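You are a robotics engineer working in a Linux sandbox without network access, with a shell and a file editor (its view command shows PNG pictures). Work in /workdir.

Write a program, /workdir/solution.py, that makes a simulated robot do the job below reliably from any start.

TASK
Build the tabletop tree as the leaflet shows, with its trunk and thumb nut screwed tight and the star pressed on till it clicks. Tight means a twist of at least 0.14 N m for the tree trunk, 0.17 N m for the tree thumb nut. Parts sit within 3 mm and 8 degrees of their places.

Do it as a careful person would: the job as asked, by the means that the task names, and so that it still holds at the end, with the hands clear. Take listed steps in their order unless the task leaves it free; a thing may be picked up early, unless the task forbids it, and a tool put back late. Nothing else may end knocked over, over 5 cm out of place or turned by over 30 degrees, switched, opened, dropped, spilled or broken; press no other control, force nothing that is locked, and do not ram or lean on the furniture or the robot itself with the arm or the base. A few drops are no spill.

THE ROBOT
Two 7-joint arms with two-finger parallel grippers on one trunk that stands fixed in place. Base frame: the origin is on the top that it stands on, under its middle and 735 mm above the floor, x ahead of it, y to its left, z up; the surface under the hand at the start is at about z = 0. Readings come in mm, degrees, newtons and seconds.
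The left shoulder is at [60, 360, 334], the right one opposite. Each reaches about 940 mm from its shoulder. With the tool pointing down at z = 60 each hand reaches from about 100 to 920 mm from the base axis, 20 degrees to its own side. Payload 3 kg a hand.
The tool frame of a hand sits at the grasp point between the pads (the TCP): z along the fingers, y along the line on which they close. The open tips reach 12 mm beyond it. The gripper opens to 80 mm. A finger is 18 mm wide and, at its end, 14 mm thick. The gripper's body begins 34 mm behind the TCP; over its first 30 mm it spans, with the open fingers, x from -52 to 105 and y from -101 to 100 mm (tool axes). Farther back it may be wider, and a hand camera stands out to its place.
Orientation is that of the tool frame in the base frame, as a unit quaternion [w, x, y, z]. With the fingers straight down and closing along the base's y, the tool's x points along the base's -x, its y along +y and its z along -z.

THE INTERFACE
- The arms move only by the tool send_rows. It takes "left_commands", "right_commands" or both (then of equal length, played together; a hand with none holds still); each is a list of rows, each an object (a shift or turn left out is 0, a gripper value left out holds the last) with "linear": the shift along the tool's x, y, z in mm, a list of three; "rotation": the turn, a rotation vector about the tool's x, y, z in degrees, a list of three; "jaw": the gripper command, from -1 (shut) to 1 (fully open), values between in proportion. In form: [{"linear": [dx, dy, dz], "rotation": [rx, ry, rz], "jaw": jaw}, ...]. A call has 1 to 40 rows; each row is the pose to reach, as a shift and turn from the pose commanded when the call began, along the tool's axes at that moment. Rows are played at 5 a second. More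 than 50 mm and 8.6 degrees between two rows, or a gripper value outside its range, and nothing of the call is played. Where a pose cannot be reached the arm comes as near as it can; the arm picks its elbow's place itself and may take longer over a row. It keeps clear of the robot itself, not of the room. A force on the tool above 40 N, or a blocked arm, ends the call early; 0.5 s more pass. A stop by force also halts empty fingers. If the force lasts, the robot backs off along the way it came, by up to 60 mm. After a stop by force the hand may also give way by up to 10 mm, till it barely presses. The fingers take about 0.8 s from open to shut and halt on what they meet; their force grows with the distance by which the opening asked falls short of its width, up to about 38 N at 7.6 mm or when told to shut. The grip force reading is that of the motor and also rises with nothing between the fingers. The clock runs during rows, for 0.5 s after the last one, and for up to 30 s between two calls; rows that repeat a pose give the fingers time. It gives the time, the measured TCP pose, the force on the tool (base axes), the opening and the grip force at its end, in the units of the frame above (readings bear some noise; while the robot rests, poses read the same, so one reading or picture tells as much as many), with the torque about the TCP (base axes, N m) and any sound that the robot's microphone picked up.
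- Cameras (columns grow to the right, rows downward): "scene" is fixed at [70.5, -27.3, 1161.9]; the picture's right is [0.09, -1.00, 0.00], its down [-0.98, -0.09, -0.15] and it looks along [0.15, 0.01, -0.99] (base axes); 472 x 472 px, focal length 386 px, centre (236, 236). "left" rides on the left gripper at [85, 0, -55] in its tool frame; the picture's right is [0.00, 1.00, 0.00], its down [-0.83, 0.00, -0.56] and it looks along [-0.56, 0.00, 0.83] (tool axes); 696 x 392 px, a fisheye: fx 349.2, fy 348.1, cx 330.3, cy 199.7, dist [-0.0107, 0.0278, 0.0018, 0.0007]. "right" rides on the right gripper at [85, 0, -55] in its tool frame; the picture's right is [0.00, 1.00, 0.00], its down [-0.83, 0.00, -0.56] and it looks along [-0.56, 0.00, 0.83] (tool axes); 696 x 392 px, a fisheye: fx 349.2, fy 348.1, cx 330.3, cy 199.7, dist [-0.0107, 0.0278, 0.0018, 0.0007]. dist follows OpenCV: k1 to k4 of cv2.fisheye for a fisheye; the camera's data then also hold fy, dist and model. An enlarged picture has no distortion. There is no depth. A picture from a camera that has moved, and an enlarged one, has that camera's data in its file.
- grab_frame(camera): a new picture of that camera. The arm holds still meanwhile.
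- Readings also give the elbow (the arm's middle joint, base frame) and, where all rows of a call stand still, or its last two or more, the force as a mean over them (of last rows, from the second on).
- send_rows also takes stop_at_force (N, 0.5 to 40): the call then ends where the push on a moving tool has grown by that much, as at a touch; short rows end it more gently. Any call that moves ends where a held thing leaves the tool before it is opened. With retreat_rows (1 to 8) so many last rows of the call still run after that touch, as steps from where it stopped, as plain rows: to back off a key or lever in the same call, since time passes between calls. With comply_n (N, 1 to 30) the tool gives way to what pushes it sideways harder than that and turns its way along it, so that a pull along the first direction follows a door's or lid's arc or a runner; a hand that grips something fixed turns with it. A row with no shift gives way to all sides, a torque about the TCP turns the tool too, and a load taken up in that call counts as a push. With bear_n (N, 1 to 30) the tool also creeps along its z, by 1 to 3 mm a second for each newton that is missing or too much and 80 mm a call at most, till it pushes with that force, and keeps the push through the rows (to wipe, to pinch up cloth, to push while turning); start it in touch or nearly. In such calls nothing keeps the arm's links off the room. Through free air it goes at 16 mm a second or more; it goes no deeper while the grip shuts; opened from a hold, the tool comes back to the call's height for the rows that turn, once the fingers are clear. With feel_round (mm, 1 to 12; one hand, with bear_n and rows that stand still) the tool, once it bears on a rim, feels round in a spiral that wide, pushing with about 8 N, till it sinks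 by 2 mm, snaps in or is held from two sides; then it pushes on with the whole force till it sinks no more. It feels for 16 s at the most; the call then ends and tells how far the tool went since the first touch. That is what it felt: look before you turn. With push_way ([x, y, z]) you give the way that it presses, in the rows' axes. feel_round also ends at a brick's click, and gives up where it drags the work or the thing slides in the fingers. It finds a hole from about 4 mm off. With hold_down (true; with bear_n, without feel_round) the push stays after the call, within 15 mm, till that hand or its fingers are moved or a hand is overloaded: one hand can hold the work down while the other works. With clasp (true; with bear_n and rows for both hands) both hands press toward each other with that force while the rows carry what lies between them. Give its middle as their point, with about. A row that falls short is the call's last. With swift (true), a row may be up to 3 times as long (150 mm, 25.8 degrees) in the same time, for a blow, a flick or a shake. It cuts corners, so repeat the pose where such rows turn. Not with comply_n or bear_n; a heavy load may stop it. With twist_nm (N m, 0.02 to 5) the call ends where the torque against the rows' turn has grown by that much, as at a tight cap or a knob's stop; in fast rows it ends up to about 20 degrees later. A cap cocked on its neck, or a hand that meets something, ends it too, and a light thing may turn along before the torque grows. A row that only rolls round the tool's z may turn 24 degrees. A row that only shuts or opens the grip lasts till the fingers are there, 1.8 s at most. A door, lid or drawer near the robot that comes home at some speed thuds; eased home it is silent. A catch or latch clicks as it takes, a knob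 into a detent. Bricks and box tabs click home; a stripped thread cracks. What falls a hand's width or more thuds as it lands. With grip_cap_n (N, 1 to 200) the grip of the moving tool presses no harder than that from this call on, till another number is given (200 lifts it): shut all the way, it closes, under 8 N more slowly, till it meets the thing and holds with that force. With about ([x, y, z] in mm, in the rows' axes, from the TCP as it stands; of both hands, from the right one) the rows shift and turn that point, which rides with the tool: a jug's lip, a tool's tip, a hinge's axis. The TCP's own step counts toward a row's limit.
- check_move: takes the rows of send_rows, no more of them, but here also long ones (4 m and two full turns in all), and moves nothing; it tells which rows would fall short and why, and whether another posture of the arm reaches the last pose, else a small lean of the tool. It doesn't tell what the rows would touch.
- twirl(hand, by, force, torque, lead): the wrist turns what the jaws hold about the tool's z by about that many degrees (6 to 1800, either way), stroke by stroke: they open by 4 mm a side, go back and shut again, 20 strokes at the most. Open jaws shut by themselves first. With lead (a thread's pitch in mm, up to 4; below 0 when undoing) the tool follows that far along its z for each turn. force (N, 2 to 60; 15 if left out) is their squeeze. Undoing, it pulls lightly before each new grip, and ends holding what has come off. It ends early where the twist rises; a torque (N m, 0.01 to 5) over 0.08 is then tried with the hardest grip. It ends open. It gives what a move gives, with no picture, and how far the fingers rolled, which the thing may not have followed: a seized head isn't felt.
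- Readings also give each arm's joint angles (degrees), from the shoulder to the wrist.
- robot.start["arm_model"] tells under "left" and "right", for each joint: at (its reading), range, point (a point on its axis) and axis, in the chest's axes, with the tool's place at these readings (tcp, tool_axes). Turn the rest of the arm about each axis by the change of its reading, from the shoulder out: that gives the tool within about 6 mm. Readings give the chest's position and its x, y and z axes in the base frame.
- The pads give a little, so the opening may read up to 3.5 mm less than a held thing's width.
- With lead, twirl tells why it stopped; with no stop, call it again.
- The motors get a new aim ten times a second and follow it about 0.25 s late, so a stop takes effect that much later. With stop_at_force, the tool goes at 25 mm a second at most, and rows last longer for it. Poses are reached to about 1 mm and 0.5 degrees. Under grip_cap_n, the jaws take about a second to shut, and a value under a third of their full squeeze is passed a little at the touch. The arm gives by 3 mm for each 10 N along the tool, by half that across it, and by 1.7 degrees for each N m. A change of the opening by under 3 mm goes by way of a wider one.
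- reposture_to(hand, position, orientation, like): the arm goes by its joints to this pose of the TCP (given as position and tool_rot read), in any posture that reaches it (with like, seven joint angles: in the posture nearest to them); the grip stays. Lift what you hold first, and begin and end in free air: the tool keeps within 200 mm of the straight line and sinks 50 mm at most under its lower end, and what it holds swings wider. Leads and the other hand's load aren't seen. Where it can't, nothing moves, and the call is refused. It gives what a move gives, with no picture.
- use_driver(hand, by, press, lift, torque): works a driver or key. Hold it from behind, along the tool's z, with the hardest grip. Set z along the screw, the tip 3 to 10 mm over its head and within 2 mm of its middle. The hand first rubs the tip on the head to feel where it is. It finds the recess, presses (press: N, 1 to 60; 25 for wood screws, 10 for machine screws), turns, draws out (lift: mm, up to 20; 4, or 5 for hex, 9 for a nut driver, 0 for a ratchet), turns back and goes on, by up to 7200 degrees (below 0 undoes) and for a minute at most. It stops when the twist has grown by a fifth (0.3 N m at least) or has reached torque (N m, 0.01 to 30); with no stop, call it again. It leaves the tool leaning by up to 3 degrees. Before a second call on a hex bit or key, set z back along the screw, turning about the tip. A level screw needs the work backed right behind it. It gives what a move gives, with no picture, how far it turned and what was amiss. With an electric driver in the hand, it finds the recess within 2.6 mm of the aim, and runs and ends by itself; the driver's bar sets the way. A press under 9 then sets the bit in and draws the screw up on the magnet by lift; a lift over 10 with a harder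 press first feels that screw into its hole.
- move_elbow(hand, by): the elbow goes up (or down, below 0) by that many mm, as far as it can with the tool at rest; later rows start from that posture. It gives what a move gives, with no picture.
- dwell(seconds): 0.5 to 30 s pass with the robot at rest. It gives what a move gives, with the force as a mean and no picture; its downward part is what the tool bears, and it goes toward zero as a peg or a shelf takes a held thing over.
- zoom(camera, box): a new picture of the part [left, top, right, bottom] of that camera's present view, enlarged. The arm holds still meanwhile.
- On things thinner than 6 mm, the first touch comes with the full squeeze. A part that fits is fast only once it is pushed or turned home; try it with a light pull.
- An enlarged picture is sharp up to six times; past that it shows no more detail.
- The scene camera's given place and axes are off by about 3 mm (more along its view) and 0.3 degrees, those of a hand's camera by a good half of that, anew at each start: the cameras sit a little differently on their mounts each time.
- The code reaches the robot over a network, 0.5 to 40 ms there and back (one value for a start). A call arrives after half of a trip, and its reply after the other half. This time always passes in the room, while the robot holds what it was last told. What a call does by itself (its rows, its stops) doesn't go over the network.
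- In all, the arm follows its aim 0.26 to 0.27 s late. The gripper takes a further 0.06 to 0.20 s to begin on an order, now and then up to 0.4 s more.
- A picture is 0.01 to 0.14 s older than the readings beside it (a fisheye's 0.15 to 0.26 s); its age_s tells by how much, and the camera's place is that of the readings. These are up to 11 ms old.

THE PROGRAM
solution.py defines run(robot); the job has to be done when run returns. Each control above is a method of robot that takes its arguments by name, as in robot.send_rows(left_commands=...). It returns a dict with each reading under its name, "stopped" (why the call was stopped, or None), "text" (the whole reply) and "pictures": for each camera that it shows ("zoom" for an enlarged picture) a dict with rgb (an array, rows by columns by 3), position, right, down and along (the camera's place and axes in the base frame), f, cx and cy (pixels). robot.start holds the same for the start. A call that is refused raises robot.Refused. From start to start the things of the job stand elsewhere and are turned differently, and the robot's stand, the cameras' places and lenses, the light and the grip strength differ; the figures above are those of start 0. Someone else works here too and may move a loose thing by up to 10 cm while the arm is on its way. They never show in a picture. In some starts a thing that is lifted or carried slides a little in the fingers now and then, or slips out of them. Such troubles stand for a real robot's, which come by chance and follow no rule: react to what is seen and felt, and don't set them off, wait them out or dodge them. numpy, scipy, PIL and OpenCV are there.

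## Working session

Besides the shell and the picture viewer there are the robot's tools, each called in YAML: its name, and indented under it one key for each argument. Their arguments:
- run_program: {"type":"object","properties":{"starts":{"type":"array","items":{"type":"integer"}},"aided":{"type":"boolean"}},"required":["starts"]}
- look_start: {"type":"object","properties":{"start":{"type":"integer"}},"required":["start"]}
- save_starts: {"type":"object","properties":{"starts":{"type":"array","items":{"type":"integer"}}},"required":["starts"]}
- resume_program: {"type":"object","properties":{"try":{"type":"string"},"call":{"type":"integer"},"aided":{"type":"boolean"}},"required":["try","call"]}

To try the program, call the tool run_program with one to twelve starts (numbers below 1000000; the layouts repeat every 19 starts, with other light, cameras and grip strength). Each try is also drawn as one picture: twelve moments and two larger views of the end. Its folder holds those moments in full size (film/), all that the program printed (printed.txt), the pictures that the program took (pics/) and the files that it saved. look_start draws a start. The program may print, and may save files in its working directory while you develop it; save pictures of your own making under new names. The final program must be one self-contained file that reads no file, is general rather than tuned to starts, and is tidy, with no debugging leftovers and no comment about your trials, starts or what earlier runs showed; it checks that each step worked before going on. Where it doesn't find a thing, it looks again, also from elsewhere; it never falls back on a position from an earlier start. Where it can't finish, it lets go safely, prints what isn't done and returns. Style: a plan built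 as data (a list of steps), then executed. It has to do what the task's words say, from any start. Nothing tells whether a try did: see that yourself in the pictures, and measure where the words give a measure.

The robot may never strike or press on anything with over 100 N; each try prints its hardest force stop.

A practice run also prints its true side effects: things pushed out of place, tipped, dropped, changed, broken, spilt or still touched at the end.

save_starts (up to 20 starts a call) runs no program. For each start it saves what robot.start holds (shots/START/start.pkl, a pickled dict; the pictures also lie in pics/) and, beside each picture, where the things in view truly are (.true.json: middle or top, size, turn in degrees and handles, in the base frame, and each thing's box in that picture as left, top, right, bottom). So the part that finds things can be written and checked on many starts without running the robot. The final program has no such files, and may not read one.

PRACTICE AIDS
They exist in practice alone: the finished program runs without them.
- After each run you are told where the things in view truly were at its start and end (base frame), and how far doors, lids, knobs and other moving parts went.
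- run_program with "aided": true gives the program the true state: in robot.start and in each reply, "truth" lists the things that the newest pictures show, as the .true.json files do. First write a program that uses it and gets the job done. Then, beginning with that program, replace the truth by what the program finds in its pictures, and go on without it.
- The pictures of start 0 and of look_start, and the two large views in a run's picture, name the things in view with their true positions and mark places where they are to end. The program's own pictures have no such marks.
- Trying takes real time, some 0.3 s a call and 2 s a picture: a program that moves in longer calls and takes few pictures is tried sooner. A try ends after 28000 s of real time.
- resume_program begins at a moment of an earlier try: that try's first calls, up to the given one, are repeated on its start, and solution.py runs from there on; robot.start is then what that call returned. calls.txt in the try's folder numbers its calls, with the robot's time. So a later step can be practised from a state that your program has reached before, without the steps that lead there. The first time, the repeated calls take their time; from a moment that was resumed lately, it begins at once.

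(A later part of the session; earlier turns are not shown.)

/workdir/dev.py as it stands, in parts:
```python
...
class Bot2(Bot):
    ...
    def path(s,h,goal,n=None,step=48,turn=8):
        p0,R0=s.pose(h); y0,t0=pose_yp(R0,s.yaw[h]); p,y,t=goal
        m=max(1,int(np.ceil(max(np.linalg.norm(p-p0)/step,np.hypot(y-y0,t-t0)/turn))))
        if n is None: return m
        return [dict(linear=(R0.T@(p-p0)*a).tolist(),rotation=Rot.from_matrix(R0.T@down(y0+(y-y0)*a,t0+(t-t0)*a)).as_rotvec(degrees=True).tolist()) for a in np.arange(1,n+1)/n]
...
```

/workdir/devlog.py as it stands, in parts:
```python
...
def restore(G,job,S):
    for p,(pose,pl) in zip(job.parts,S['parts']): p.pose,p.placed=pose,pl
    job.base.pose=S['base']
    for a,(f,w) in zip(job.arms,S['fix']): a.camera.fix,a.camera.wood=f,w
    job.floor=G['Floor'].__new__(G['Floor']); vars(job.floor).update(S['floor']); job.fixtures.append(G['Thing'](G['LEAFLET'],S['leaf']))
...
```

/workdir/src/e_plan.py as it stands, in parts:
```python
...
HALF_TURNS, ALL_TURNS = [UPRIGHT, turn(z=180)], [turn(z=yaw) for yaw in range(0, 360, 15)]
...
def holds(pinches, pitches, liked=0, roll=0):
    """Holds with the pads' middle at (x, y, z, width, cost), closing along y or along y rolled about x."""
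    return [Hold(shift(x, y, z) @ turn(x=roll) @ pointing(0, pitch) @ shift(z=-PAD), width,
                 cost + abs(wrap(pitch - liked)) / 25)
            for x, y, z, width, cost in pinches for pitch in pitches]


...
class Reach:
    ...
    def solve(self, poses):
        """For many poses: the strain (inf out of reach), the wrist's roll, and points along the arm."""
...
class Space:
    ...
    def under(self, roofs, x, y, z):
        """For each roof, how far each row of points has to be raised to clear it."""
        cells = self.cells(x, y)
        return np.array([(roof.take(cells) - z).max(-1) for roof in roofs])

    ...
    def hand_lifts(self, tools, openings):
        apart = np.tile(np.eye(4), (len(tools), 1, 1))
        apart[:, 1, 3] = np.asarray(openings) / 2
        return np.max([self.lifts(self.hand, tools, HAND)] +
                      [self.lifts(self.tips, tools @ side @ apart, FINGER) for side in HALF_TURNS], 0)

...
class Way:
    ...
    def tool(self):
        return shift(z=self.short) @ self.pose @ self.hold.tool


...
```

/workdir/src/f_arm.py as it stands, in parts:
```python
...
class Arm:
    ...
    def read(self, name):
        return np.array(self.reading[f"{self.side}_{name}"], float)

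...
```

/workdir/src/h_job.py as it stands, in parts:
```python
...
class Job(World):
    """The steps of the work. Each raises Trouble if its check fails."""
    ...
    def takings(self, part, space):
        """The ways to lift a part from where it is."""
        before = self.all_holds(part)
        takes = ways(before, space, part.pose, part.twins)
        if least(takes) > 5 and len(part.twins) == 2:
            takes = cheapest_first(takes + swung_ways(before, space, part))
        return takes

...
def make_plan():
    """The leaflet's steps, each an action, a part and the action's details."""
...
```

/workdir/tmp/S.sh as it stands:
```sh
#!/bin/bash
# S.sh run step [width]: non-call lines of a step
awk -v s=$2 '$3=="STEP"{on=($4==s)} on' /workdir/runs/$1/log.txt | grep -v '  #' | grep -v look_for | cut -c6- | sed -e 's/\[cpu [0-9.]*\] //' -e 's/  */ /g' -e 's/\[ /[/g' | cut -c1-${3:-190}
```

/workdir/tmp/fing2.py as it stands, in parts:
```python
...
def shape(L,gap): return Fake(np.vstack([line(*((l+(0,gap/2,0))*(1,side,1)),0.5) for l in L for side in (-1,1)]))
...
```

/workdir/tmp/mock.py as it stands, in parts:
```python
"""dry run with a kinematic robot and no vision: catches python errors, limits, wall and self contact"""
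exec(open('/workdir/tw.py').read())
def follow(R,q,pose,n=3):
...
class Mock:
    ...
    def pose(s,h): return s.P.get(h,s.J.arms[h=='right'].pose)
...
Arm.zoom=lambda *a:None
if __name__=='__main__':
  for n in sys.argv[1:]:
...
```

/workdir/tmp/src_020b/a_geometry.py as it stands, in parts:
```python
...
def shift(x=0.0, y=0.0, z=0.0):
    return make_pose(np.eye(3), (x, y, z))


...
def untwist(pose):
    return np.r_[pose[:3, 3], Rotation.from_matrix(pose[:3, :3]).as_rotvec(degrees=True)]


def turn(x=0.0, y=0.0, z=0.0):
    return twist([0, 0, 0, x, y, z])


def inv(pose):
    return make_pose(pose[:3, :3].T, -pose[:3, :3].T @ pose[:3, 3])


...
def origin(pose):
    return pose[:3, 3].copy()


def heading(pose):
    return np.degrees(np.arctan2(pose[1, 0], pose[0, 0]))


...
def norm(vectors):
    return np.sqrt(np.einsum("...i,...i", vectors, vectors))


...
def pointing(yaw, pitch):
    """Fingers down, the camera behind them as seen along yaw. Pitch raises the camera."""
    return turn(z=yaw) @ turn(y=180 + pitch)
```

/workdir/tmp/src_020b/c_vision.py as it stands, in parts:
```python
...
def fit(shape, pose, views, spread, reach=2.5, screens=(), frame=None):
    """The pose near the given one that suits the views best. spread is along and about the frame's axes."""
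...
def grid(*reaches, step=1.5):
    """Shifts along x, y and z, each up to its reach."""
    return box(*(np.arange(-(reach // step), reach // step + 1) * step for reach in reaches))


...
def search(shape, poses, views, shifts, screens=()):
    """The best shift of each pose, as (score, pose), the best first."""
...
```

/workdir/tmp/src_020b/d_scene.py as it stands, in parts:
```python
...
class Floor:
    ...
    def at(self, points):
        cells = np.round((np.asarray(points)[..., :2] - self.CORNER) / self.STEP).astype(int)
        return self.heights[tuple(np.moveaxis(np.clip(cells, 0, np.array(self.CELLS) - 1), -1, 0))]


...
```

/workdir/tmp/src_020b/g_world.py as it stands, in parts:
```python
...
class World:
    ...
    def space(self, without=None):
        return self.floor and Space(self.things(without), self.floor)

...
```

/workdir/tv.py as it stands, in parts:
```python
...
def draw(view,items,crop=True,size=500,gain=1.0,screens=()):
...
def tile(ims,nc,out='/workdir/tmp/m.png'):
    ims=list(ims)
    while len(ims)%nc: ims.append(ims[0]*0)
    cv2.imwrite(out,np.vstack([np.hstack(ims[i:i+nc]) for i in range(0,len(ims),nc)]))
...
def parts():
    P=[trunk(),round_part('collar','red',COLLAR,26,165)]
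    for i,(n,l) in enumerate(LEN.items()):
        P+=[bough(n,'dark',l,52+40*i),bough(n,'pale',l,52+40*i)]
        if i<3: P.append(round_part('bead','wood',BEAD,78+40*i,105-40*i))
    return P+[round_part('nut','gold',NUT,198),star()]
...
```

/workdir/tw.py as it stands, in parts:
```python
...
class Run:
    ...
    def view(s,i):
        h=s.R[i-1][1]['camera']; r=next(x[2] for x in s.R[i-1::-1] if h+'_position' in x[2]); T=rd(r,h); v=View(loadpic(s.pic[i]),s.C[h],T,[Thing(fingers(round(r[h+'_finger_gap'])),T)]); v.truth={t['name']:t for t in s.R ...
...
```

```bash
cd /workdir; cat src/c_vision.py; sed -n '/^def bough_shape/,/^[A-Z]/p' src/b_shapes.py
```

```text
# ---------------------------------------------------------------- pictures

# Brightness counts for less than colour, as shadows have edges too.
CHANNELS = np.array([[0.33, 0.33, 0.33], [1.6, -1.6, 0], [0.6, 0.6, -1.2]], np.float32).T

# Colours by how much redder and bluer they are than the board, and whether they glare.
COLOURS = {
    "dark": lambda r, b, glare: (r + b < -0.33) & (b - r > 0.25),
    "pale": lambda r, b, glare: (r + b < -0.33) & (b - r <= 0.25) & (r < -0.2),
    "green": lambda r, b, glare: (r + b < -0.33) & (r < -0.2),
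    "gold": lambda r, b, glare: (b < -0.3) & (r > -0.18) | glare,
    "red": lambda r, b, glare: (r > 0.25) & (b > -0.05),
    "wood": lambda r, b, glare: (abs(r - 0.05) < 0.17) & (b > -0.3) & (b - r < 0.16),
    "board": lambda r, b, glare: np.hypot(r, b) < 0.09,
    "paper": lambda r, b, glare: np.hypot(r + 0.11, b - 0.16) < 0.08,
    "mat": lambda r, b, glare: np.hypot(r + 0.28, b - 0.11) < 0.11,
}


def tint(rgb):
    red, green, blue = cv2.split(cv2.log(rgb + 5))
    return red - green, blue - green


class Camera:
    """A hand camera: its lens, its place on the tool with a correction, and how it sees the board's wood."""

    def __init__(self, picture, tool):
        axes = Rotation.from_matrix(np.column_stack([picture["right"], picture["down"], picture["along"]]))
        self.lens = picture
        self.size = np.array(picture["rgb"].shape[1::-1])
        self.mount = inv(tool) @ make_pose(axes.as_matrix(), picture["position"])
        self.fix = np.eye(4)
        self.wood = np.zeros(2)

    def pixels(self, local):
        """Where points in the camera's frame fall in its whole picture."""
        angle = np.arctan2(norm(local[..., :2]), local[..., 2])[..., None]
        bent = angle * np.polyval([*self.lens["dist"][::-1], 1], angle * angle)
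        return unit(local[..., :2]) * bent * (self.lens["f"], self.lens["fy"]) + (self.lens["cx"], self.lens["cy"])


class Eye:
    """A hand camera at a pose of its tool, with the things that may hide others from it."""

    def __init__(self, camera, tool, screens):
        self.camera, self.tool, self.screens = camera, tool, list(screens)

    @property
    def pose(self):
        return self.tool @ self.camera.mount @ self.camera.fix

    def shows(self, local):
        pixels = self.camera.pixels(local)
        return ((pixels > 0) & (pixels < self.camera.size)).all(-1)

    def outline(self, shape, pose, screens=()):
        """The edge samples of a shape at a pose that show from here."""
        eye = origin(self.pose)
        edges = shape.outline(apply(inv(pose), eye))
        edges = edges[self.shows(apply(inv(self.pose) @ pose, edges[:, 0]))]
        for other in [*self.screens, *screens]:
            edges = edges[~other.hides(apply(pose, edges[:, 0]), eye, 0.7)]
        return edges

    def share(self, shape, pose, screens=()):
        """How much of a shape's outline is neither hidden nor out of the picture."""
        return len(self.outline(shape, pose, screens)) / (len(shape.outline(apply(inv(pose), origin(self.pose)))) + 1)


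class View(Eye):
    """An enlarged picture."""

    def __init__(self, picture, camera, tool, screens=()):
        super().__init__(camera, tool, screens)
        self.rgb = picture["rgb"].astype(np.float32)
        self.f, self.centre = picture["f"], np.array([picture["cx"], picture["cy"]])
        self.blurs, self.grains, self.masks = {}, {}, {}

    def project(self, local):
        return self.f * local[..., :2] / np.maximum(local[..., 2:], 1) + self.centre

    def shows(self, local):
        pixels = self.project(local)
        return ((pixels > 3) & (pixels < np.array(self.rgb.shape[1::-1]) - 4)).all(-1) & super().shows(local)

    def scale(self, point):
        """Pixels to the mm at a point."""
        return self.f / max(30, apply(inv(self.pose), point)[2])

    def blurred(self, width):
        level = max(0, round(2 * np.log2(width / 0.8)))
        if level not in self.blurs:
            self.blurs[level] = cv2.GaussianBlur(self.rgb, (0, 0), 0.8 * 2 ** (level / 2))
        return self.blurs[level]

    def grain(self, scale):
        """How much the picture is shrunk to 1.5 pixels a mm, and its edges' doubled directions there."""
        shrink = 1.5 ** -max(0, round(np.log(scale / 1.5) / np.log(1.5)))
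        if shrink not in self.grains:
            small = cv2.resize(self.rgb, None, fx=shrink, fy=shrink, interpolation=cv2.INTER_AREA)
            small = cv2.GaussianBlur(small, (0, 0), 0.9)
            level = small.mean(-1, keepdims=True) + 20
            dy, dx = (d @ CHANNELS / level for d in np.gradient(small, axis=(0, 1)))
            xx, yy, xy = (dx * dx).sum(-1), (dy * dy).sum(-1), (dx * dy).sum(-1)
            grain = np.dstack([xx - yy, 2 * xy]) / (xx + yy + 0.03 ** 2)[..., None]
            self.grains[shrink] = cv2.GaussianBlur(grain, (0, 0), 0.8)
        return shrink, self.grains[shrink]

    def mask(self, colour):
        """Where the picture has a colour."""
        if colour not in self.masks:
            rgb = self.blurred(1.1)
            red, blue = tint(rgb)
            glare = cv2.inRange(rgb, (235,) * 3, (256,) * 3) > 0
            self.masks[colour] = COLOURS[colour](red - self.camera.wood[0], blue - self.camera.wood[1], glare)
        return self.masks[colour]

    def matches(self, colour, points):
        """Which points of the room show in this view with a colour."""
        local = apply(inv(self.pose), points)
        x, y = np.moveaxis(self.project(local).round().astype(int), -1, 0)
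        match = self.mask(colour)[y.clip(0, self.rgb.shape[0] - 1), x.clip(0, self.rgb.shape[1] - 1)]
        match[match] = self.shows(local[match])
        return match

    def trace(self, edges, local):
        """The pixels of edge samples, and the directions across the edges there."""
        pixels = self.project(apply(local, edges[:, 0]))
        along = unit(self.project(apply(local, edges[:, 0] + 0.1 * edges[:, 1])) - pixels)
        return pixels, along[:, ::-1] * (-1, 1)


def nearest_edges(view, pixels, across, reach, dark):
    """For each sample the offset in pixels to the likeliest edge within reach, and its strength."""
    blur = max(0.8, reach / 6)
    steps = np.linspace(-1.25, 1.25, 21) * reach
    along = across[:, ::-1] * (1, -1)
    colours = 0
    for aside in (-2 * blur, 0, 2 * blur):
        spots = (pixels + aside * along)[:, None] + steps[:, None] * across[:, None]
        colours = colours + cv2.remap(view.blurred(blur), spots.astype(np.float32), None, cv2.INTER_CUBIC,
                                      borderMode=cv2.BORDER_REPLICATE) / 3
    pace = steps[1] - steps[0]
    rise = (colours[:, 2:] - colours[:, :-2]) @ CHANNELS / (2 * pace)
    slope = np.maximum(rise[..., 0], 0) if dark else norm(rise)
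    before, here, after = slope[:, :-2], slope[:, 1:-1], slope[:, 2:]
    offset = steps[2:-2] + pace * np.clip(0.5 * (before - after) / (before - 2 * here + after - 1e-9), -0.5, 0.5)
    contrast = here * 2.5 * np.hypot(blur, 1) / (colours[:, 2:-2].mean(-1) + 20)
    strength = contrast ** 2 / (contrast ** 2 + 0.12 ** 2) * ((here >= before) & (here >= after))
    best = np.argmax(strength * np.sqrt(contrast) * np.exp(-1.5 * (offset / reach) ** 2), 1)
    rows = np.arange(len(pixels))
    return offset[rows, best], strength[rows, best]


def adjust(shape, views, locate, spread, reaches, screens=()):
    """Fits the numbers x so that the shape at locate(x, view) lies on the edges in the views.

    spread is how far each number may be from zero, reaches how far edges are sought in each round.
    """
    spread = np.array(spread, float)
    x = np.zeros(len(spread))
    for reach in reaches:
        slopes, misses, weights, widths = [], [], [], []
        for view in views:
            pose, back = locate(x, view), inv(view.pose)
            edges = view.outline(shape, pose, screens)
            if len(edges) < 5:
                continue
            pixels, across = view.trace(edges, back @ pose)
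            span = max(3.0, reach * view.scale(apply(pose, edges[:, 0].mean(0))))
            miss, strength = nearest_edges(view, pixels, across, span, shape.dark)
            moved = [view.project(apply(back @ locate(x + 0.01 * step, view), edges[:, 0])) for step in np.eye(len(x))]
            slopes.append(((np.array(moved) - pixels) * across).sum(-1).T / 0.01)
            misses.append(miss)
            weights.append(strength)
            widths.append(np.full(len(miss), span))
        if not slopes:
            break
        slopes, misses, weights, widths = (np.concatenate(v) for v in (slopes, misses, weights, widths))
        change = np.zeros(len(x))
        for tolerance in (0.8, 0.5, 0.3, 0.2, 0.2):
            trust = weights / (1 + ((misses - slopes @ change) / (tolerance * widths)) ** 2) ** 2 / (0.5 * widths) ** 2
            normal = (slopes.T * trust) @ slopes + np.diag(spread ** -2)
            change = np.linalg.solve(normal, slopes.T @ (trust * misses) - x / spread ** 2)
        x = x + change
    return x


def agreement(shape, pose, views, screens=()):
    """The share of a shape's visible outline that lies on edges in the views."""
    hits = []
    for view in views:
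        edges = view.outline(shape, pose, screens)
        if len(edges):
            slack = max(1.3, 0.5 * view.scale(apply(pose, edges[:, 0].mean(0))))
            miss, strength = nearest_edges(view, *view.trace(edges, inv(view.pose) @ pose), 2.5 * slack, shape.dark)
            hits.extend(strength * np.exp(-0.5 * (miss / slack) ** 2))
    return np.sum(hits) / (len(hits) + 5)


def fit(shape, pose, views, spread, reach=2.5, screens=(), frame=None):
    """The pose near the given one that suits the views best. spread is along and about the frame's axes."""
    frame = shift(*apply(pose, shape.middle)) if frame is None else frame
    rest = inv(frame) @ pose

    def locate(x, view=None):
        return frame @ twist(x) @ rest

    return locate(adjust(shape, views, locate, spread, np.geomspace(reach, 0.9, 5), screens))


def grid(*reaches, step=1.5):
    """Shifts along x, y and z, each up to its reach."""
    return box(*(np.arange(-(reach // step), reach // step + 1) * step for reach in reaches))


def sweep(shape, pose, view, shifts, screens=()):
    """A quick measure of agreement for each of many shifts of a pose."""
    edges = view.outline(shape, pose, screens)
    if len(edges) < 12:
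        return np.zeros(len(shifts))
    edges = edges[np.linspace(0, len(edges) - 1, min(len(edges), 70)).astype(int)]
    back = inv(view.pose)
    across = view.trace(edges, back @ pose)[1]
    doubled = np.c_[across[:, 0] ** 2 - across[:, 1] ** 2, 2 * across.prod(1)].astype(np.float32)
    shrink, grain = view.grain(view.scale(apply(pose, edges[:, 0].mean(0))))
    x, y, z = (np.add.outer(a, b) for a, b in zip((back[:3, :3] @ shifts.T).astype(np.float32),
                                                  apply(back @ pose, edges[:, 0]).T.astype(np.float32)))
    zoom, centre = np.float32(view.f * shrink) / z, ((view.centre + 0.5) * shrink - 0.5).astype(np.float32)
    seen = cv2.remap(grain, x * zoom + centre[0], y * zoom + centre[1], cv2.INTER_NEAREST)
    return seen.reshape(len(shifts), -1) @ doubled.ravel() / (len(edges) + 5)


def search(shape, poses, views, shifts, screens=()):
    """The best shift of each pose, as (score, pose), the best first."""
    found = []
    for pose in poses:
        scores = sum(sweep(shape, pose, view, shifts, screens) for view in views) / len(views)
        found.append((scores.max(), shift(*shifts[scores.argmax()]) @ pose))
    return sorted(found, key=lambda item: -item[0])


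def bough_shape(length, notch_up):
    slope = [(length / 2, 0), (length / 2, 3.2), (length / 2 - 26, 26)]
    if notch_up:
        half, web = slope + [(9.4, 26), (7.4, 24), (7.4, 13)], (0, 13)
    else:
        half, web = [(7.4, 13), (7.4, 2), (9.4, 0)] + slope, (13, 26)
    profile = half + [(-x, z) for x, z in reversed(half)]
    wings = [slab([(side * x, z) for x, z in half + [(7.4, 2 * web[0])]], 7) for side in (-1, 1)]
    edges = slab_edges(profile, 7, 3) + [ring(3.5, z, 24) for z in web]
    return Shape(wings + [box((-12, 12), (-7, 7), web)], edges)


def star_shape():
    angles, radii = np.radians(np.arange(10) * 36), np.tile([29.6, 13.3], 5)
    profile = list(zip(radii * np.sin(angles), 26 + radii * np.cos(angles)))
    rays = [slab([(0, 26), profile[i - 1], profile[i], profile[i + 1]], 5.9) for i in range(0, 10, 2)]
    return Shape(rays + [drum(5.5, 0, 16)], slab_edges(profile, 5.9, 2) + [ring(5.5, 0, 16)])


def rod_shape(low, top, count, *solids):
    """A 6 mm rod with a chamfered tip."""
    edges = [ring(1.9, top, 24), ring(2.9, top - 1.5, 32)]
    return [drum(2.9, low, top - 1.5), *solids], edges, [(((2.9, low), (2.9, top - 1.5)), count)]


def trunk_shape():
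    solids, edges, barrels = rod_shape(FOOT_TOP, TRUNK_TOP, 70, drum(13.9, 0, FOOT_TOP))
    edges += [ring(13.9, 0), ring(13.9, FOOT_TOP)]
    return Shape(solids, edges, barrels + [(((13.9, 0), (13.9, FOOT_TOP)), 12)], spacing=3)


BASE_TOP, STUD_TOP, FOOT_TOP, TRUNK_TOP = 26, 10, 26, 197
```

```bash
cd /workdir; cat > tmp/v1.py <<'E'
exec(open('/workdir/tw.py').read())
def zooms(r,a,b): return [i for i in r.pic if a<=i<=b]
def raw(v,size=450): return cv2.resize(np.clip(v.rgb,0,255).astype(np.uint8)[:,:,::-1],(size,size),interpolation=cv2.INTER_AREA)
def label(im,t): cv2.putText(im,str(t),(4,16),0,0.55,(0,255,255),1,cv2.LINE_AA); return im
if __name__=='__main__':
    ims=[]
    for spec in sys.argv[2:]:
        d,a,b=spec.split(':'); r=Run('runs/'+d)
        ims+=[label(raw(r.view(i),int(sys.argv[1])),'%s %d'%(d[-3:],i)) for i in zooms(r,int(a),int(b))]
    tile(ims,max(1,1400//int(sys.argv[1])))
E
python3 tmp/v1.py 440 021_start143:253:283
```

```text
(no output)
```

View /workdir/tmp/m.png

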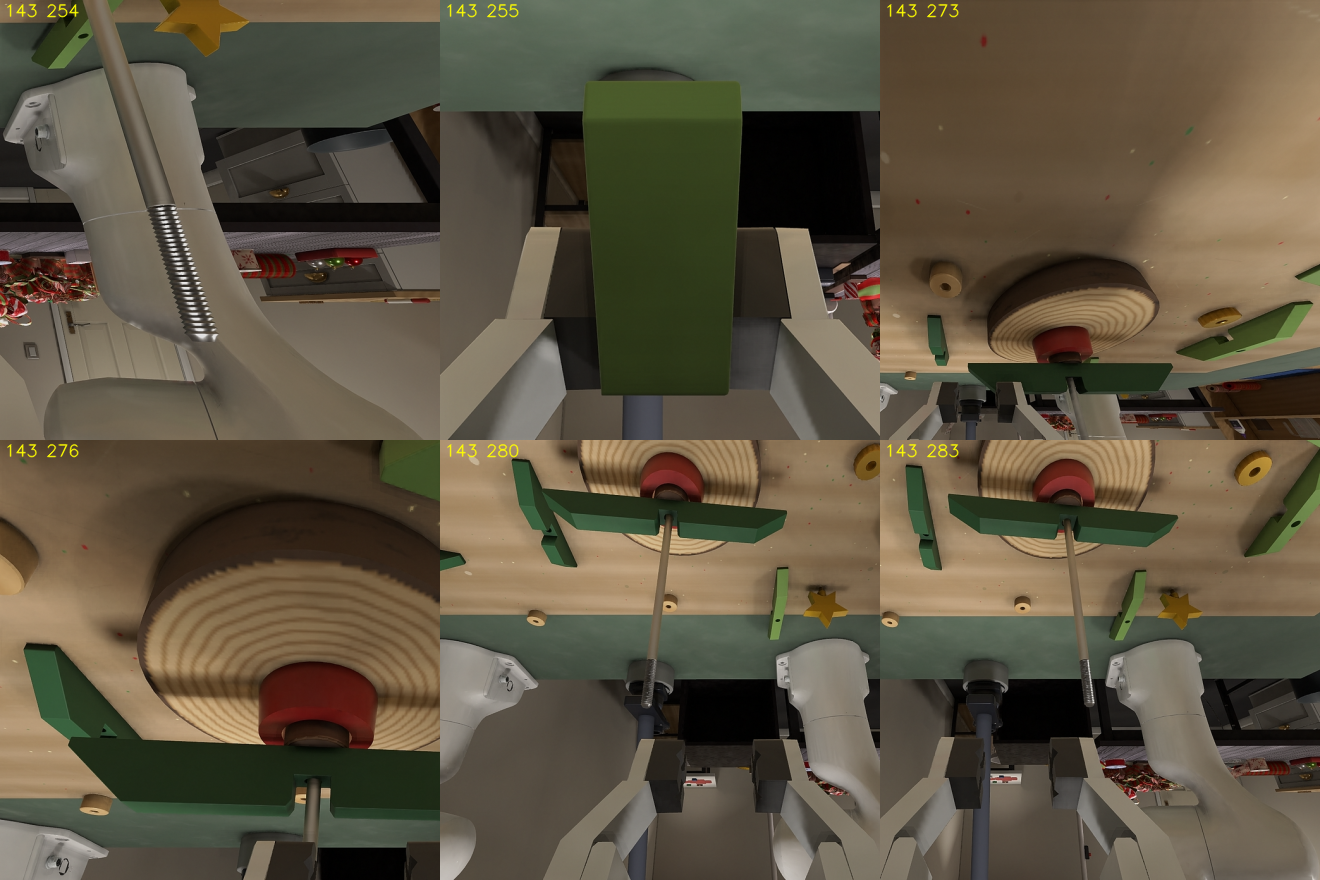

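```bash
cd /workdir; tmp/S.sh 021_start61 9 170| head -22; echo; tmp/S.sh 021_start123 6 170; echo;  tmp/S.sh 021_start41 3 170; echo; tmp/S.sh 021_start41 12 170 | head -30
```

```text
 869 STEP 9 short pale bough (after call 525)
 869 improve short pale bough: take None / put left c0.8 hold[-21.4 0. 17. 0. -10. 0. ] w14 at[475. 175. 9.] short0
 881 sight short pale bough [350.1 -325.3 22.6] y90.3 err [0.1 -0.3 0.6] yaw 0.3 tilt 0.0/0 like [0.8, 0.79, 0.79]
 890 take short pale bough
 902 improve short pale bough: take left c2.6 hold[-46.2 0. 16.7 0. -30. 0. ] w14 at[475. 175. 9.] short0 / put None
 909 sight short pale bough [475.7 175.6 22.6] y-89.6 err [0.7 0.6 0.6] yaw 0.4 tilt 0.0/0 like [0.79, 0.8, 0.79]
 917 take short pale bough
 928 sight_tip base [370.4 -60.7 21.7] y0.0 err [0.4 -0.7 -5.3] yaw -90.0 tilt 0.0/0 tyaw -90.0 agr [0.33, 0.31] trunk err [0.4 -0.7 -0.8] yaw -34.0 tilt 0.0/0
 928 sight_held change [2.3 0.1 -4.4 -0.1 -14.9 0.1] err [-0.1 0.4 -14.6] yaw 0.1 tilt 14.7/0 agr [0.81, 0.87]
 934 enter left c0.2 hold[-50.4 0.1 19.5 0.1 -44.9 -0. ] w14 at[370.4 -60.7 142.7] short0 peck [-0. -0. 0.]
 955 lower False left 17.0
 961 find_on_rod False short pale bough None miss None like [0.12, 0.29]
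 967 find_on_rod False short pale bough None miss None like [0.18, 0.14]
 967 PRINT short pale bough: it is not on the tree
 1008 find_on_rod False short pale bough None miss None like [0.17, 0.21]
 1035 find_on_rod False short pale bough None miss None like [0.1, 0.17]
 1071 find_on_rod False short pale bough None miss None like [0.16, 0.21]
 1071 improve short pale bough: take None / put None
 1071 HANDOVER
 1090 sight TROUBLE the short pale bough is not where it was
 1090 take TROUBLE the short pale bough is not where it was
 1090 hand_over TROUBLE the short pale bough is not where it was

 792 STEP 6 long pale bough (after call 458)
 814 find_on_rod True long pale bough [419.8 -107.1 116.1] y-90.1 err [239.8 152.9 97.1] yaw 40.9 tilt 0.2/6 miss [-1.9 -0.3 0.6 -0.1 0.2 -0.1] like [0.58, 0.65]
 827 find_on_rod True long pale bough [419.9 -108.4 116.5] y-89.6 err [239.9 151.6 97.5] yaw 41.4 tilt 0.8/6 miss [-0.6 -0.1 1. 0.7 0.2 0.3] like [0.68, 0.68]
 827 carry_out True

 527 STEP 3 longest pale bough (after call 304)
 527 improve longest pale bough: take right c2.6 hold[-46.2 0. 16.7 0. -30. 0. ] w14 at[459.2 -374.3 9. ] short0 / put None
 536 sight longest pale bough [460. -375.8 22.5] y90.0 err [0. -0.8 0.5] yaw 0.0 tilt 0.0/0 like [0.8, 0.77, 0.77]
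 545 take longest pale bough
 556 sight_tip base [420.2 -110.8 21.6] y0.0 err [0.2 0.2 -5.4] yaw -90.0 tilt 0.0/0 tyaw -90.0 agr [0.53, 0.44] trunk err [0.2 0.2 -0.9] yaw -39.0 tilt 0.0/0
 556 sight_held change [-1.3 0.1 2.6 0. 3.8 0. ] err [3.6 0.1 4.3] yaw 0.0 tilt 3.8/0 agr [0.77, 0.85]
 580 sight_held change [4.9 0. -3.8 -0. -0.7 0. ] err [-2.9 -0.2 -3.3] yaw -0.3 tilt 0.6/4 agr [0.62, 0.74]
 586 enter right c0.2 hold[-49.7 0.1 16.7 0. -26.9 -0.1] w14 at[420.2 -110.8 62.6] short0 peck [-0. -0. 0.]
 604 lower False left 28.0
 614 find_on_rod False longest pale bough None miss None like [0.14, 0.31]
 620 find_on_rod False longest pale bough None miss None like [0.12, 0.18]
 620 PRINT longest pale bough: it is not on the tree
 644 find_on_rod False longest pale bough None miss None like [0.09, 0.14]
 644 improve longest pale bough: take None / put None
 644 HANDOVER
 663 sight longest pale bough [141.2 -46.9 7.4] y81.0 err [0.2 -0.9 0.4] yaw 0.0 tilt 90.0/90 like [0.72, 0.73, 0.73]
 663 take TROUBLE no room for the hand
 663 hand_over TROUBLE no room for the hand
 663 PRINT longest pale bough: no room for the hand
 663 improve longest pale bough: take None / put None
 663 HANDOVER
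 674 sight longest pale bough [141.4 -46.9 7.4] y81.1 err [0.4 -0.9 0.4] yaw 0.1 tilt 87.4/90 like [0.69, 0.77, 0.77]
 682 take longest pale bough
 692 sight_held change [0.1 -0.1 -0.7 -0.1 0.8 0.3] err [-1.5 0. -0.8] yaw -1.1 tilt 45.0/48 agr [0.81, 0.69]
 712 hand_over 
 720 sight_tip base [420. -110.6 21.5] y-8.0 err [-0. 0.4 -5.5] yaw 82.0 tilt 0.0/0 tyaw -90.0 agr [0.45, 0.47] trunk err [-0. 0.4 -1. ] yaw -47.0 tilt 0.0/0
 720 sight_held change [-0.6 -0. -0.4 0. 0.1 0.1] err [-0.2 -0.2 0.7] yaw 0.1 tilt 0.1/0 agr [0.81, 0.67]
 729 enter right c0.2 hold[-59.5 -0. 17.4 -0. -19.9 -0.1] w14 at[420. -110.6 62.5] short0 peck [0. 0. -0.]
 739 lower True left 0.2
 745 lower True left -0.2
 748 lower True left 1.8
 755 find_on_rod True longest pale bough [420.5 -110.7 76.6] y-8.0 err [0.5 0.3 0.6] yaw 0.0 tilt 0.3/0 miss [0.6 -0.1 1.1 -0.1 -0.2 -0. ] like [0.81, 0.81]
 755 carry_out True

 1342 STEP 12 shortest pale bough (after call 867)
 1342 improve shortest pale bough: take right c4.3 hold[-28.2 0. 16.7 0. -30. 0. ] w14 at[271.6 -437.9 9. ] short0 / put None
 1358 sight shortest pale bough [270.8 -438.3 22.3] y168.4 err [-0.2 -0.3 0.3] yaw 0.4 tilt 0.0/0 like [0.8, 0.81, 0.81]
 1366 take shortest pale bough
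 1374 sight_tip base [419. -110.4 21.4] y-8.0 err [0. -0.4 -5.6] yaw 82.0 tilt 0.0/0 tyaw -90.0 agr [0.43, 0.39] trunk err [0. -0.4 -1.1] yaw -47.0 tilt 0.0/0
 1374 sight_held change [7.3 -0. -5.6 0. -13. -0. ] err [-6.4 0.8 -6. ] yaw -0.1 tilt 12.9/6 agr [0.61, 0.77]
 1394 enter right c0.7 hold[-37.5 -0. 18.7 -0. -43. 0. ] w14 at[417.8 -109.5 182.4] short0 peck [-1.2 0.9 -0. ]
 1412 lower False left 28.0
 1419 find_on_rod False shortest pale bough None miss None like [0.22, 0.24]
 1424 find_on_rod False shortest pale bough None miss None like [0.17, 0.23]
 1424 PRINT shortest pale bough: it is not on the tree
 1462 find_on_rod False shortest pale bough None miss None like [0.39, 0.38]
 1500 find_on_rod False shortest pale bough None miss None like [0.19, 0.27]
 1526 find_on_rod True shortest pale bough [421.6 -110.9 199. ] y-98.2 err [-4.4 0.1 -30. ] yaw 88.8 tilt 0.2/44 miss [-0.7 -2.1 3.6 -0.2 -0.1 -0.3] like [0.37, 0.54]
 1538 find_on_rod False shortest pale bough None miss None like [0.23, 0.47]
 1543 find_on_rod False shortest pale bough None miss None like [0.3, 0.46]
 1543 PRINT shortest pale bough: it is not on the tree
 1574 find_on_rod False shortest pale bough None miss None like [0.21, 0.18]
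 1614 find_on_rod False shortest pale bough None miss None like [0.25, 0.28]
 1640 find_on_rod False shortest pale bough None miss None like [0.27, 0.47]
 1640 PRINT shortest pale bough: the shortest pale bough is not to be seen
 1672 find_on_rod False shortest pale bough None miss None like [0.23, 0.19]
 1712 find_on_rod False shortest pale bough None miss None like [0.24, 0.27]
 1736 find_on_rod True shortest pale bough [421.6 -110.2 198.6] y-98.5 err [-4.4 0.8 -30.4] yaw 88.5 tilt 0.3/44 miss [-1.4 -2.2 3.3 -0.1 0.3 -0.6] like [0.24, 0.54]
 1749 find_on_rod False shortest pale bough None miss None like [0.22, 0.47]
 1754 find_on_rod False shortest pale bough None miss None like [0.23, 0.49]
 1754 PRINT shortest pale bough: it is not on the tree
 1754 carry_out False
 1761 PRINT Not done: shortest pale bough, thumb nut, star
 1761 END cpu 119 rss 384
```

```bash
cd /workdir; for d in runs/021_* runs/020_start55 runs/020_start100; do awk '$3=="STEP"{s=$4} $3=="improve"{h=$0; sub(/.*take/,"",h); sub(/ w[0-9].*/,"",h)} $3=="sight_held" && s!=0&&s!=1&&s!=4&&s!=7&&s!=10&&s<13 {x=$0; sub(/.*change/,"",x); print substr(FILENAME,15,3), s, h, x}' $d/log.txt; done | sed -e 's/  */ /g' -e 's/\[ /[/g' -e 's/ c[0-9.]* hold\[\([-0-9.]*\) [-0-9.]* [-0-9.]* [-0-9.]* \([-0-9.]*\) [^]]*\]/ \1 \2/' -e 's/right/r/;s/left/l/;s/yaw [-0-9.]* //' | awk '{print}' | grep -v "err \[-*[01]\.[0-9]* -*0\.[0-9]* -*[01]\.[0-9]* *\]" ; cat runs/021_*/log.txt | grep -c sight_held
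```

```text
103 9 l -40.2 -30. [7.8 -0. -6.2 -0. 1.7 0. ] err [-9.9 -0.5 3.1] tilt 1.9/3 agr [0.59, 0.75]
103 9 l -40.2 -30. [0. 0. 0. 0. 0. 0.] err [-10.1 0. -11.9] tilt 0.2/17 agr [0.07, 0.44]
123 3 r -46.2 -30. [2.7 -0.2 -0.3 -0. 2.1 -0.1] err [-2.5 -0. 3.2] tilt 1.9/0 agr [0.79, 0.84]
123 5 l -59.9 -20. [1.1 0.1 -0.2 0. 0.2 0.2] err [-0.1 -1.2 -0.2] tilt 0.3/0 agr [0.84, 0.77]
123 12 r -27.4 -10. [1.2 -0. 0.2 0. -0.2 -0.1] err [0.4 1.2 0.6] tilt 0.5/0 agr [0.74, 0.37]
143 3 r -46.2 -30. [2.6 0. -0.3 0. 1.9 -0.1] err [-2.4 0.3 2.7] tilt 2.2/0 agr [0.79, 0.85]
163 9 r -46.2 -30. [5.8 -0. -3.7 0. 1.6 -0. ] err [-6.7 -0. 2.4] tilt 1.7/0 agr [0.69, 0.79]
41/ 3 r -46.2 -30. [-1.3 0.1 2.6 0. 3.8 0. ] err [3.6 0.1 4.3] tilt 3.8/0 agr [0.77, 0.85]
41/ 3 r -46.2 -30. [4.9 0. -3.8 -0. -0.7 0. ] err [-2.9 -0.2 -3.3] tilt 0.6/4 agr [0.62, 0.74]
41/ 5 None / put None [0.2 0. 0.3 0. -0. 0.1] err [-0.6 -1.3 0.3] tilt 0.2/0 agr [0.83, 0.7]
41/ 9 l -46.2 -30. [6. 0. -3.5 0. 2.4 -0. ] err [6.4 -0.9 2.5] tilt 2.3/0 agr [0.72, 0.82]
41/ 9 l -46.2 -30. [-3.2 0.1 2.1 0. 0.3 0. ] err [2.4 -0.7 0.5] tilt 0.1/0 agr [0.77, 0.85]
41/ 11 l -27.9 -20. [1. 0. 0. -0. -0.2 0.1] err [-0.1 -1.2 0.5] tilt 0.0/1 agr [0.78, 0.69]
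41/ 12 r -28.2 -30. [7.3 -0. -5.6 0. -13. -0. ] err [-6.4 0.8 -6. ] tilt 12.9/6 agr [0.61, 0.77]
61/ 3 r -46.2 -30. [-1.9 0.1 2.8 -0. 3.9 0.1] err [3.2 0.1 5.6] tilt 4.0/0 agr [0.78, 0.85]
61/ 3 r -46.2 -30. [-1.5 -0.3 -0.6 -0. -0.7 -0.3] err [4.6 -0.4 -3.8] tilt 0.7/4 agr [0.7, 0.72]
61/ 9 l -46.2 -30. [2.3 0.1 -4.4 -0.1 -14.9 0.1] err [-0.1 0.4 -14.6] tilt 14.7/0 agr [0.81, 0.87]
82/ 5 r -59.9 -20. [0.8 -0. -0.1 0. -0.4 0.1] err [-0.1 1.3 0.5] tilt 0.2/0 agr [0.83, 0.79]
55/ 5 r -59.4 -10. [0.5 0. 0. 0. -0.4 -0. ] err [0.1 1. -0.5] tilt 0.4/0 agr [0.72, 0.74]
55/ 8 r 27.6 15. [0.3 0. 0.3 0. 0.4 -0.1] err [-0.2 1.2 -0. ] tilt 0.6/0 agr [0.81, 0.81]
55/ 11 None / put None [-6.9 -0.1 -0.6 0.1 -1.8 -0.3] err [0.4 1.1 0.9] tilt 42.2/43 agr [0.43, 0.75]
100 5 r -46.2 -30. [0.3 0.1 0.3 0. -0.1 0. ] err [-0.1 1. -0.4] tilt 0.3/0 agr [0.82, 0.83]
100 9 r -46.2 -30. [-1.1 -0. -2.3 -0. -13.1 0. ] err [1.5 -0. -12.6] tilt 13.1/0 agr [0.7, 0.86]
100 11 r -21.9 -20. [0.6 0. -0.1 -0. -0.3 0. ] err [-0.3 1. 0.5] tilt 0.3/0 agr [0.74, 0.5]
93
```

```bash
cd /workdir; cat > tmp/held.py <<'E'
"""dataset of held-part pictures: (run, call, part name, hold before, view)"""
exec(open('/workdir/tmp/v1.py').read().split("if __name__")[0])
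def heldset(d,steps=None):
    r=Run(d); step=None; n=0; out=[]; plan=[p[1] for p in make_plan()]
    for l in open(d+'/log.txt'):
        w=l.split()
        if len(w)<3: continue
        if w[2]=='STEP': step=int(w[3])
        if w[2][0]=='#': n=int(w[2][1:])
        if w[2]=='sight_held' and 'change' in l and (steps is None or step in steps):
            v=r.view(n); part=plan[step]; ch=[float(x) for x in re.search(r'change \[([^]]*)',l)[1].split()]
            T=[t for t in r.R[n-1][2]['truth'] if t['name'].endswith(part.name)]
            t=min(T,key=lambda t:norm(np.array(t['centre'])-origin(v.tool))) if T else None
            out.append((d,n,step,part,v,t,ch))
    return out
def truepose2(part,t,tool):
    """truth pose of a held bough; the sign of the tilt is unknown, so both"""
    return [shift(*t['centre'])@turn(z=t['yaw'])@turn(y=s*t['tilt'])@shift(*-part.shape.middle) for s in ((1,-1) if t['tilt'] else (1,))]
if __name__=='__main__':
    ims=[]
    for spec in sys.argv[1:]:
        d,s=spec.split(':')
        for d,n,step,part,v,t,ch in heldset('runs/'+d,[int(s)])[:1]:
            P=truepose2(part,t,v.tool)[0]; P=fit(part.shape,P,[v],(.5,.5,.5,.2,.2,.3),1.5)
            ims.append(label(draw(v,[(part.shape,P)],False,450,1.5),'%s %d %s'%(d[-3:],n,part.name)))
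    tile(ims,3)
E
python3 tmp/held.py 021_start143:3 021_start143:2 021_start61:9 021_start163:9 021_start41:12 021_start123:5
```

```text
(no output)
```

View /workdir/tmp/m.png

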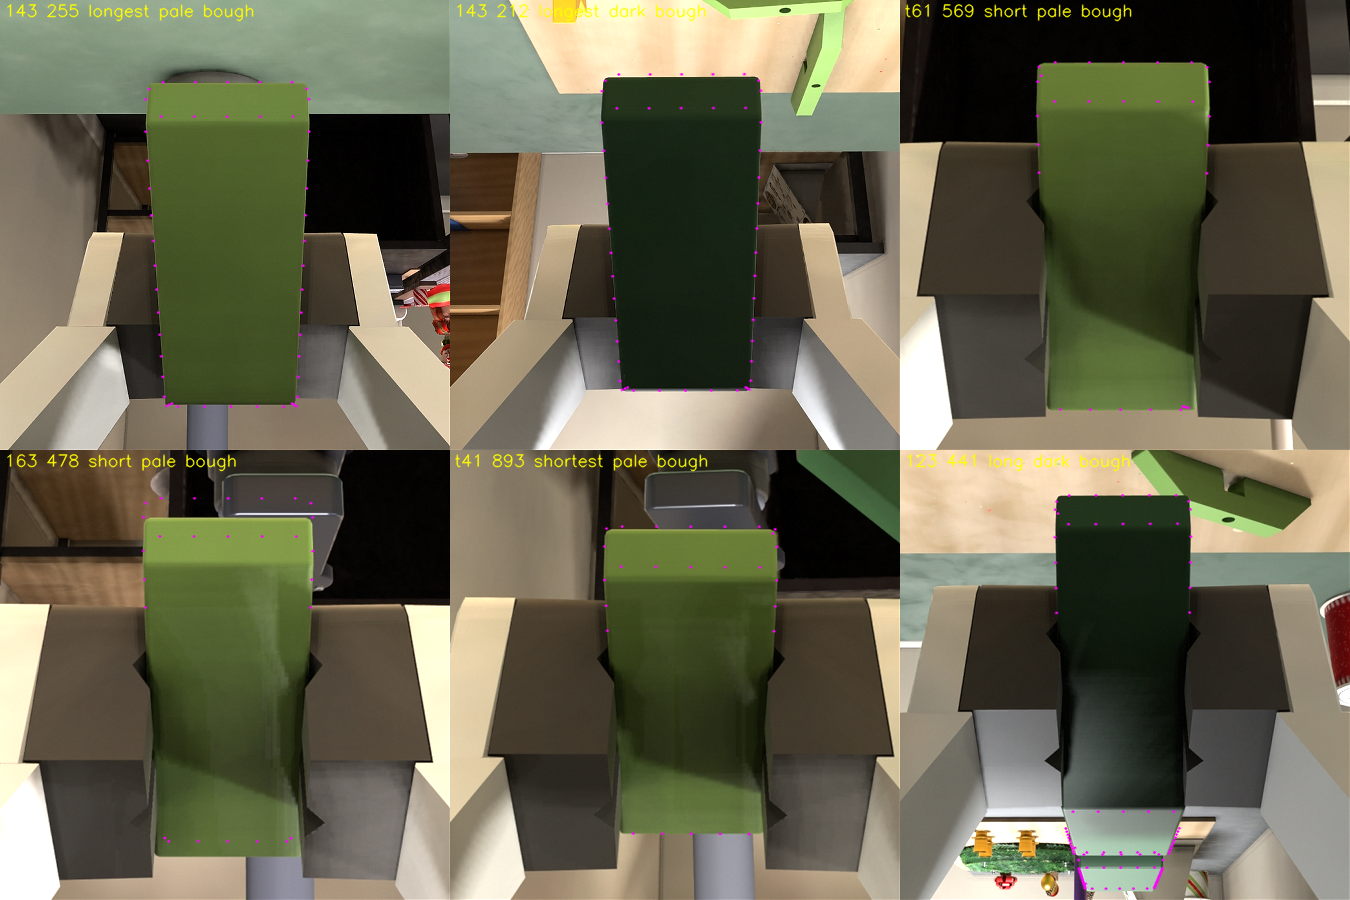

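```bash
cd /workdir; grep -m1 look_for runs/021_start20/log.txt | cut -c1-700; tmp/S.sh 021_start20 4 | head -5; for s in 41 61 82 103 123 143 163; do grep -m1 look_for runs/021_start$s/log.txt | tr '|' '\n' | grep None | tr '\n' ' '; echo "($s)"; done;  python3 tmp/v1.py 350 021_start123:16:34
```

```text
  62    27 look_for [cpu 4.7] base [370. -61.  22.] | trunk [ 490. -190.  108.] | collar [249. -42.  19.] | longest dark bough [403. 159.  22.] | longest pale bough [ 415. -254.   22.] | bead [  78. -228.    7.] | long dark bough [219. 240.  22.] | long pale bough [ 248. -407.   22.] | bead [ 178. -133.   16.] | short dark bough [362.  46.  22.] | short pale bough [ 131. -184.   18.] | bead [ 297. -297.   16.] | shortest dark bough [495. -75.  22.] | shortest pale bough [ 354. -246.   22.] | thumb nut [143.  64.   5.] | star [ 220. -247.   37.]
 566 STEP 4 bead (after call 293)
 566 improve bead: take None / put None
 566 HANDOVER
 566 hand_over TROUBLE no way to take it
 566 PRINT bead: no way to take it
(41)
(61)
(82)
(103)
 long pale bough None  (123)
(143)
(163)
```

View /workdir/tmp/m.png

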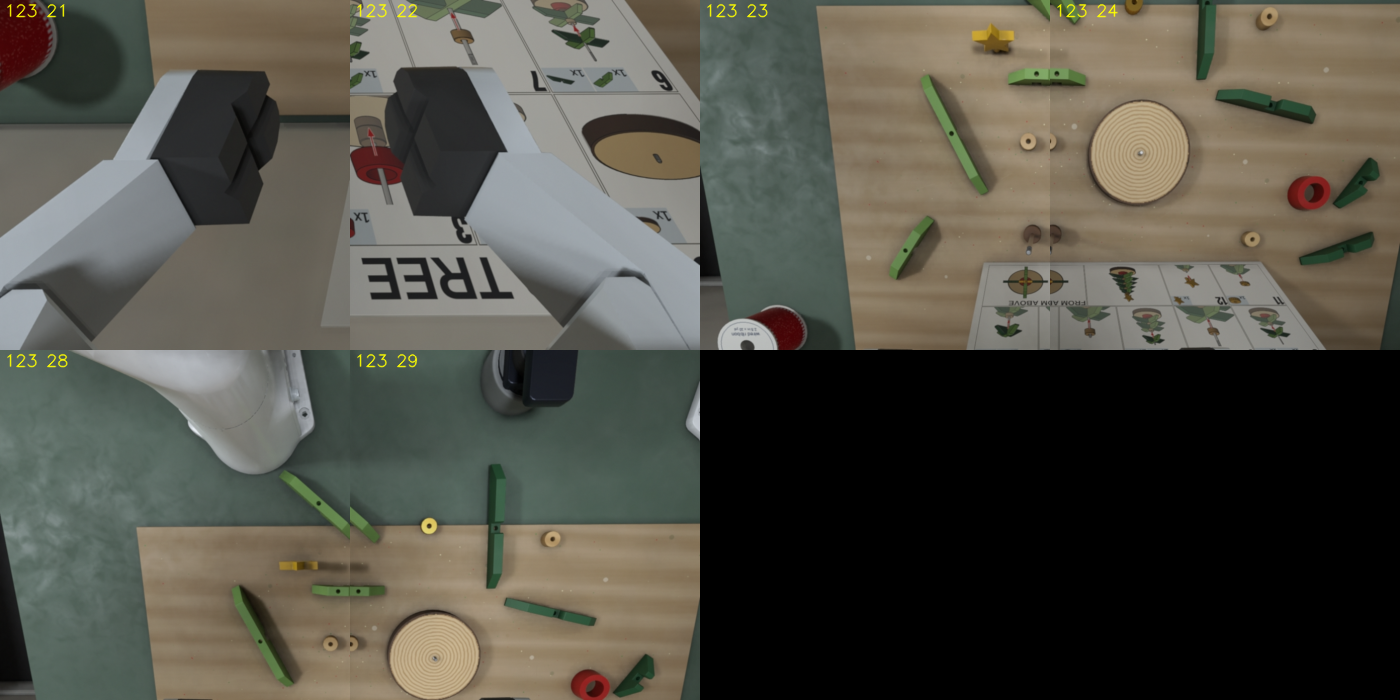

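```bash
cd /workdir; cat >> tw.py <<'E'
def jobof(d,state):
    import devlog
    class R0: start=pickle.load(open(f'runs/{d}/rec.pkl','rb'))
    plan=make_plan(); J=Job(R0(),[p[1] for p in plan]); devlog.restore(globals(),J,pickle.load(open(f'runs/{d}/state{state}.pkl','rb'))); return J
def sway(w): return None if w is None else '%s c%.1f hold%s w%.0f at%s yaw%.0f short%.0f'%(w.arm.side,w.cost,untwist(w.hold.tool@inv(pointing(0,0))).round(),w.hold.width,origin(w.pose).round(),heading(w.pose),w.short)
E
cat > tmp/t16.py <<'E'
import sys; sys.path.insert(0,'/workdir')
exec(open('/workdir/tw.py').read())
J=jobof('021_start20',4); b=J.parts[4]; print(b.middle)
print([sway(w) for w in J.takings(b,J.space(b))[:2]])
sp=J.parts[9]; print(sp.middle,[sway(w) for w in J.takings(sp,J.space(sp))[:2]])
sp.pose=None
print([sway(w) for w in J.takings(b,J.space(b))[:2]])
for p in J.parts[5:]: p.pose=None
print([sway(w) for w in J.takings(b,J.space(b))[:2]])
S=J.space(b); print(J.floor.at(b.middle+grid(40,40,0,step=20)).reshape(5,5))
for arm in J.arms:
  for pitch in (-60,-50,-40,-30,0,24,36,50,60):
    h=holds([(0,0,9,24,0)],[pitch])[0]; T=b.pose@np.array(ALL_TURNS)@h.tool
    st=[arm.reach.solve(shift(z=r)@T) for r in (0,80,200)]
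    L=S.hand_lifts(T,[38]*24)[0]; A=S.under(S.arm,*st[0][2].transpose(2,0,1))[0]
    ok=np.isfinite(st[0][0]); print(arm.side,pitch,[(int(heading(b.pose)+15*i)%360,*[int(min(99,s[0][i])) for s in st],int(L[i]),int(A[i])) for i in np.nonzero(ok)[0] if L[i]<40 and A[i]<200][:7])
E
python3 tmp/t16.py; grep -n -A12 "^MAST\|^COLUMN" src/b_shapes.py | head -30; grep -c "zoom" runs/021_start123/log.txt;  grep -m1 look_for runs/021_start123/log.txt | cut -c1-40
```

```text
[  78.1 -227.7    7. ]
[]
[ 130.8 -183.8   17.7] ['left c2.1 hold[-34.   0.  17.   0. -20.   0.] w14 at[ 132. -184.    5.] yaw175 short0', 'left c2.2 hold[-28.   0.  17.   0. -20.   0.] w14 at[ 132. -184.    5.] yaw175 short0']
[]
[]
[[0 0 0 0 0]
 [0 0 0 0 0]
 [0 0 0 0 0]
 [0 0 0 0 0]
 [0 0 0 0 0]]
left -60 []
left -50 []
left -40 []
left -30 []
left 0 []
left 24 []
left 36 []
left 50 [(30, 0, 0, 0, 5, -55), (45, 1, 0, 0, 5, -55)]
left 60 [(30, 1, 1, 0, 16, -20)]
right -60 []
right -50 [(240, 0, 99, 1, 36, -64)]
right -40 []
right -30 []
right 0 []
right 24 []
right 36 []
right 50 [(30, 1, 99, 99, 5, -55), (45, 1, 99, 99, 5, -55), (60, 0, 99, 1, 5, -64)]
right 60 [(30, 0, 1, 1, 16, -20), (45, 0, 0, 0, 16, -13), (60, 0, 0, 0, 16, -38)]
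162:COLUMN, MAST = Shape([drum(95, 0, 410)], spacing=8), Shape([drum(35, 0, 900)], spacing=8)
163-
164-
165-def both_fingers(items, gap):
166-    return [(item + (0, gap / 2, 0)) * (1, side, 1) for item in items for side in (-1, 1)]
167-
168-
169-@functools.lru_cache(None)
170-def fingers(gap):
171-    return Shape(both_fingers(FINGER_SOLIDS, gap), spacing=30)
172-
173-
174-OPEN_PADS = Shape([drum(1, 0, 1)], [line(*edge, 0.5) for edge in both_fingers(PAD_EDGES, 80)])
144
 180   103 look_for [cpu 11.0] base [ 42
```

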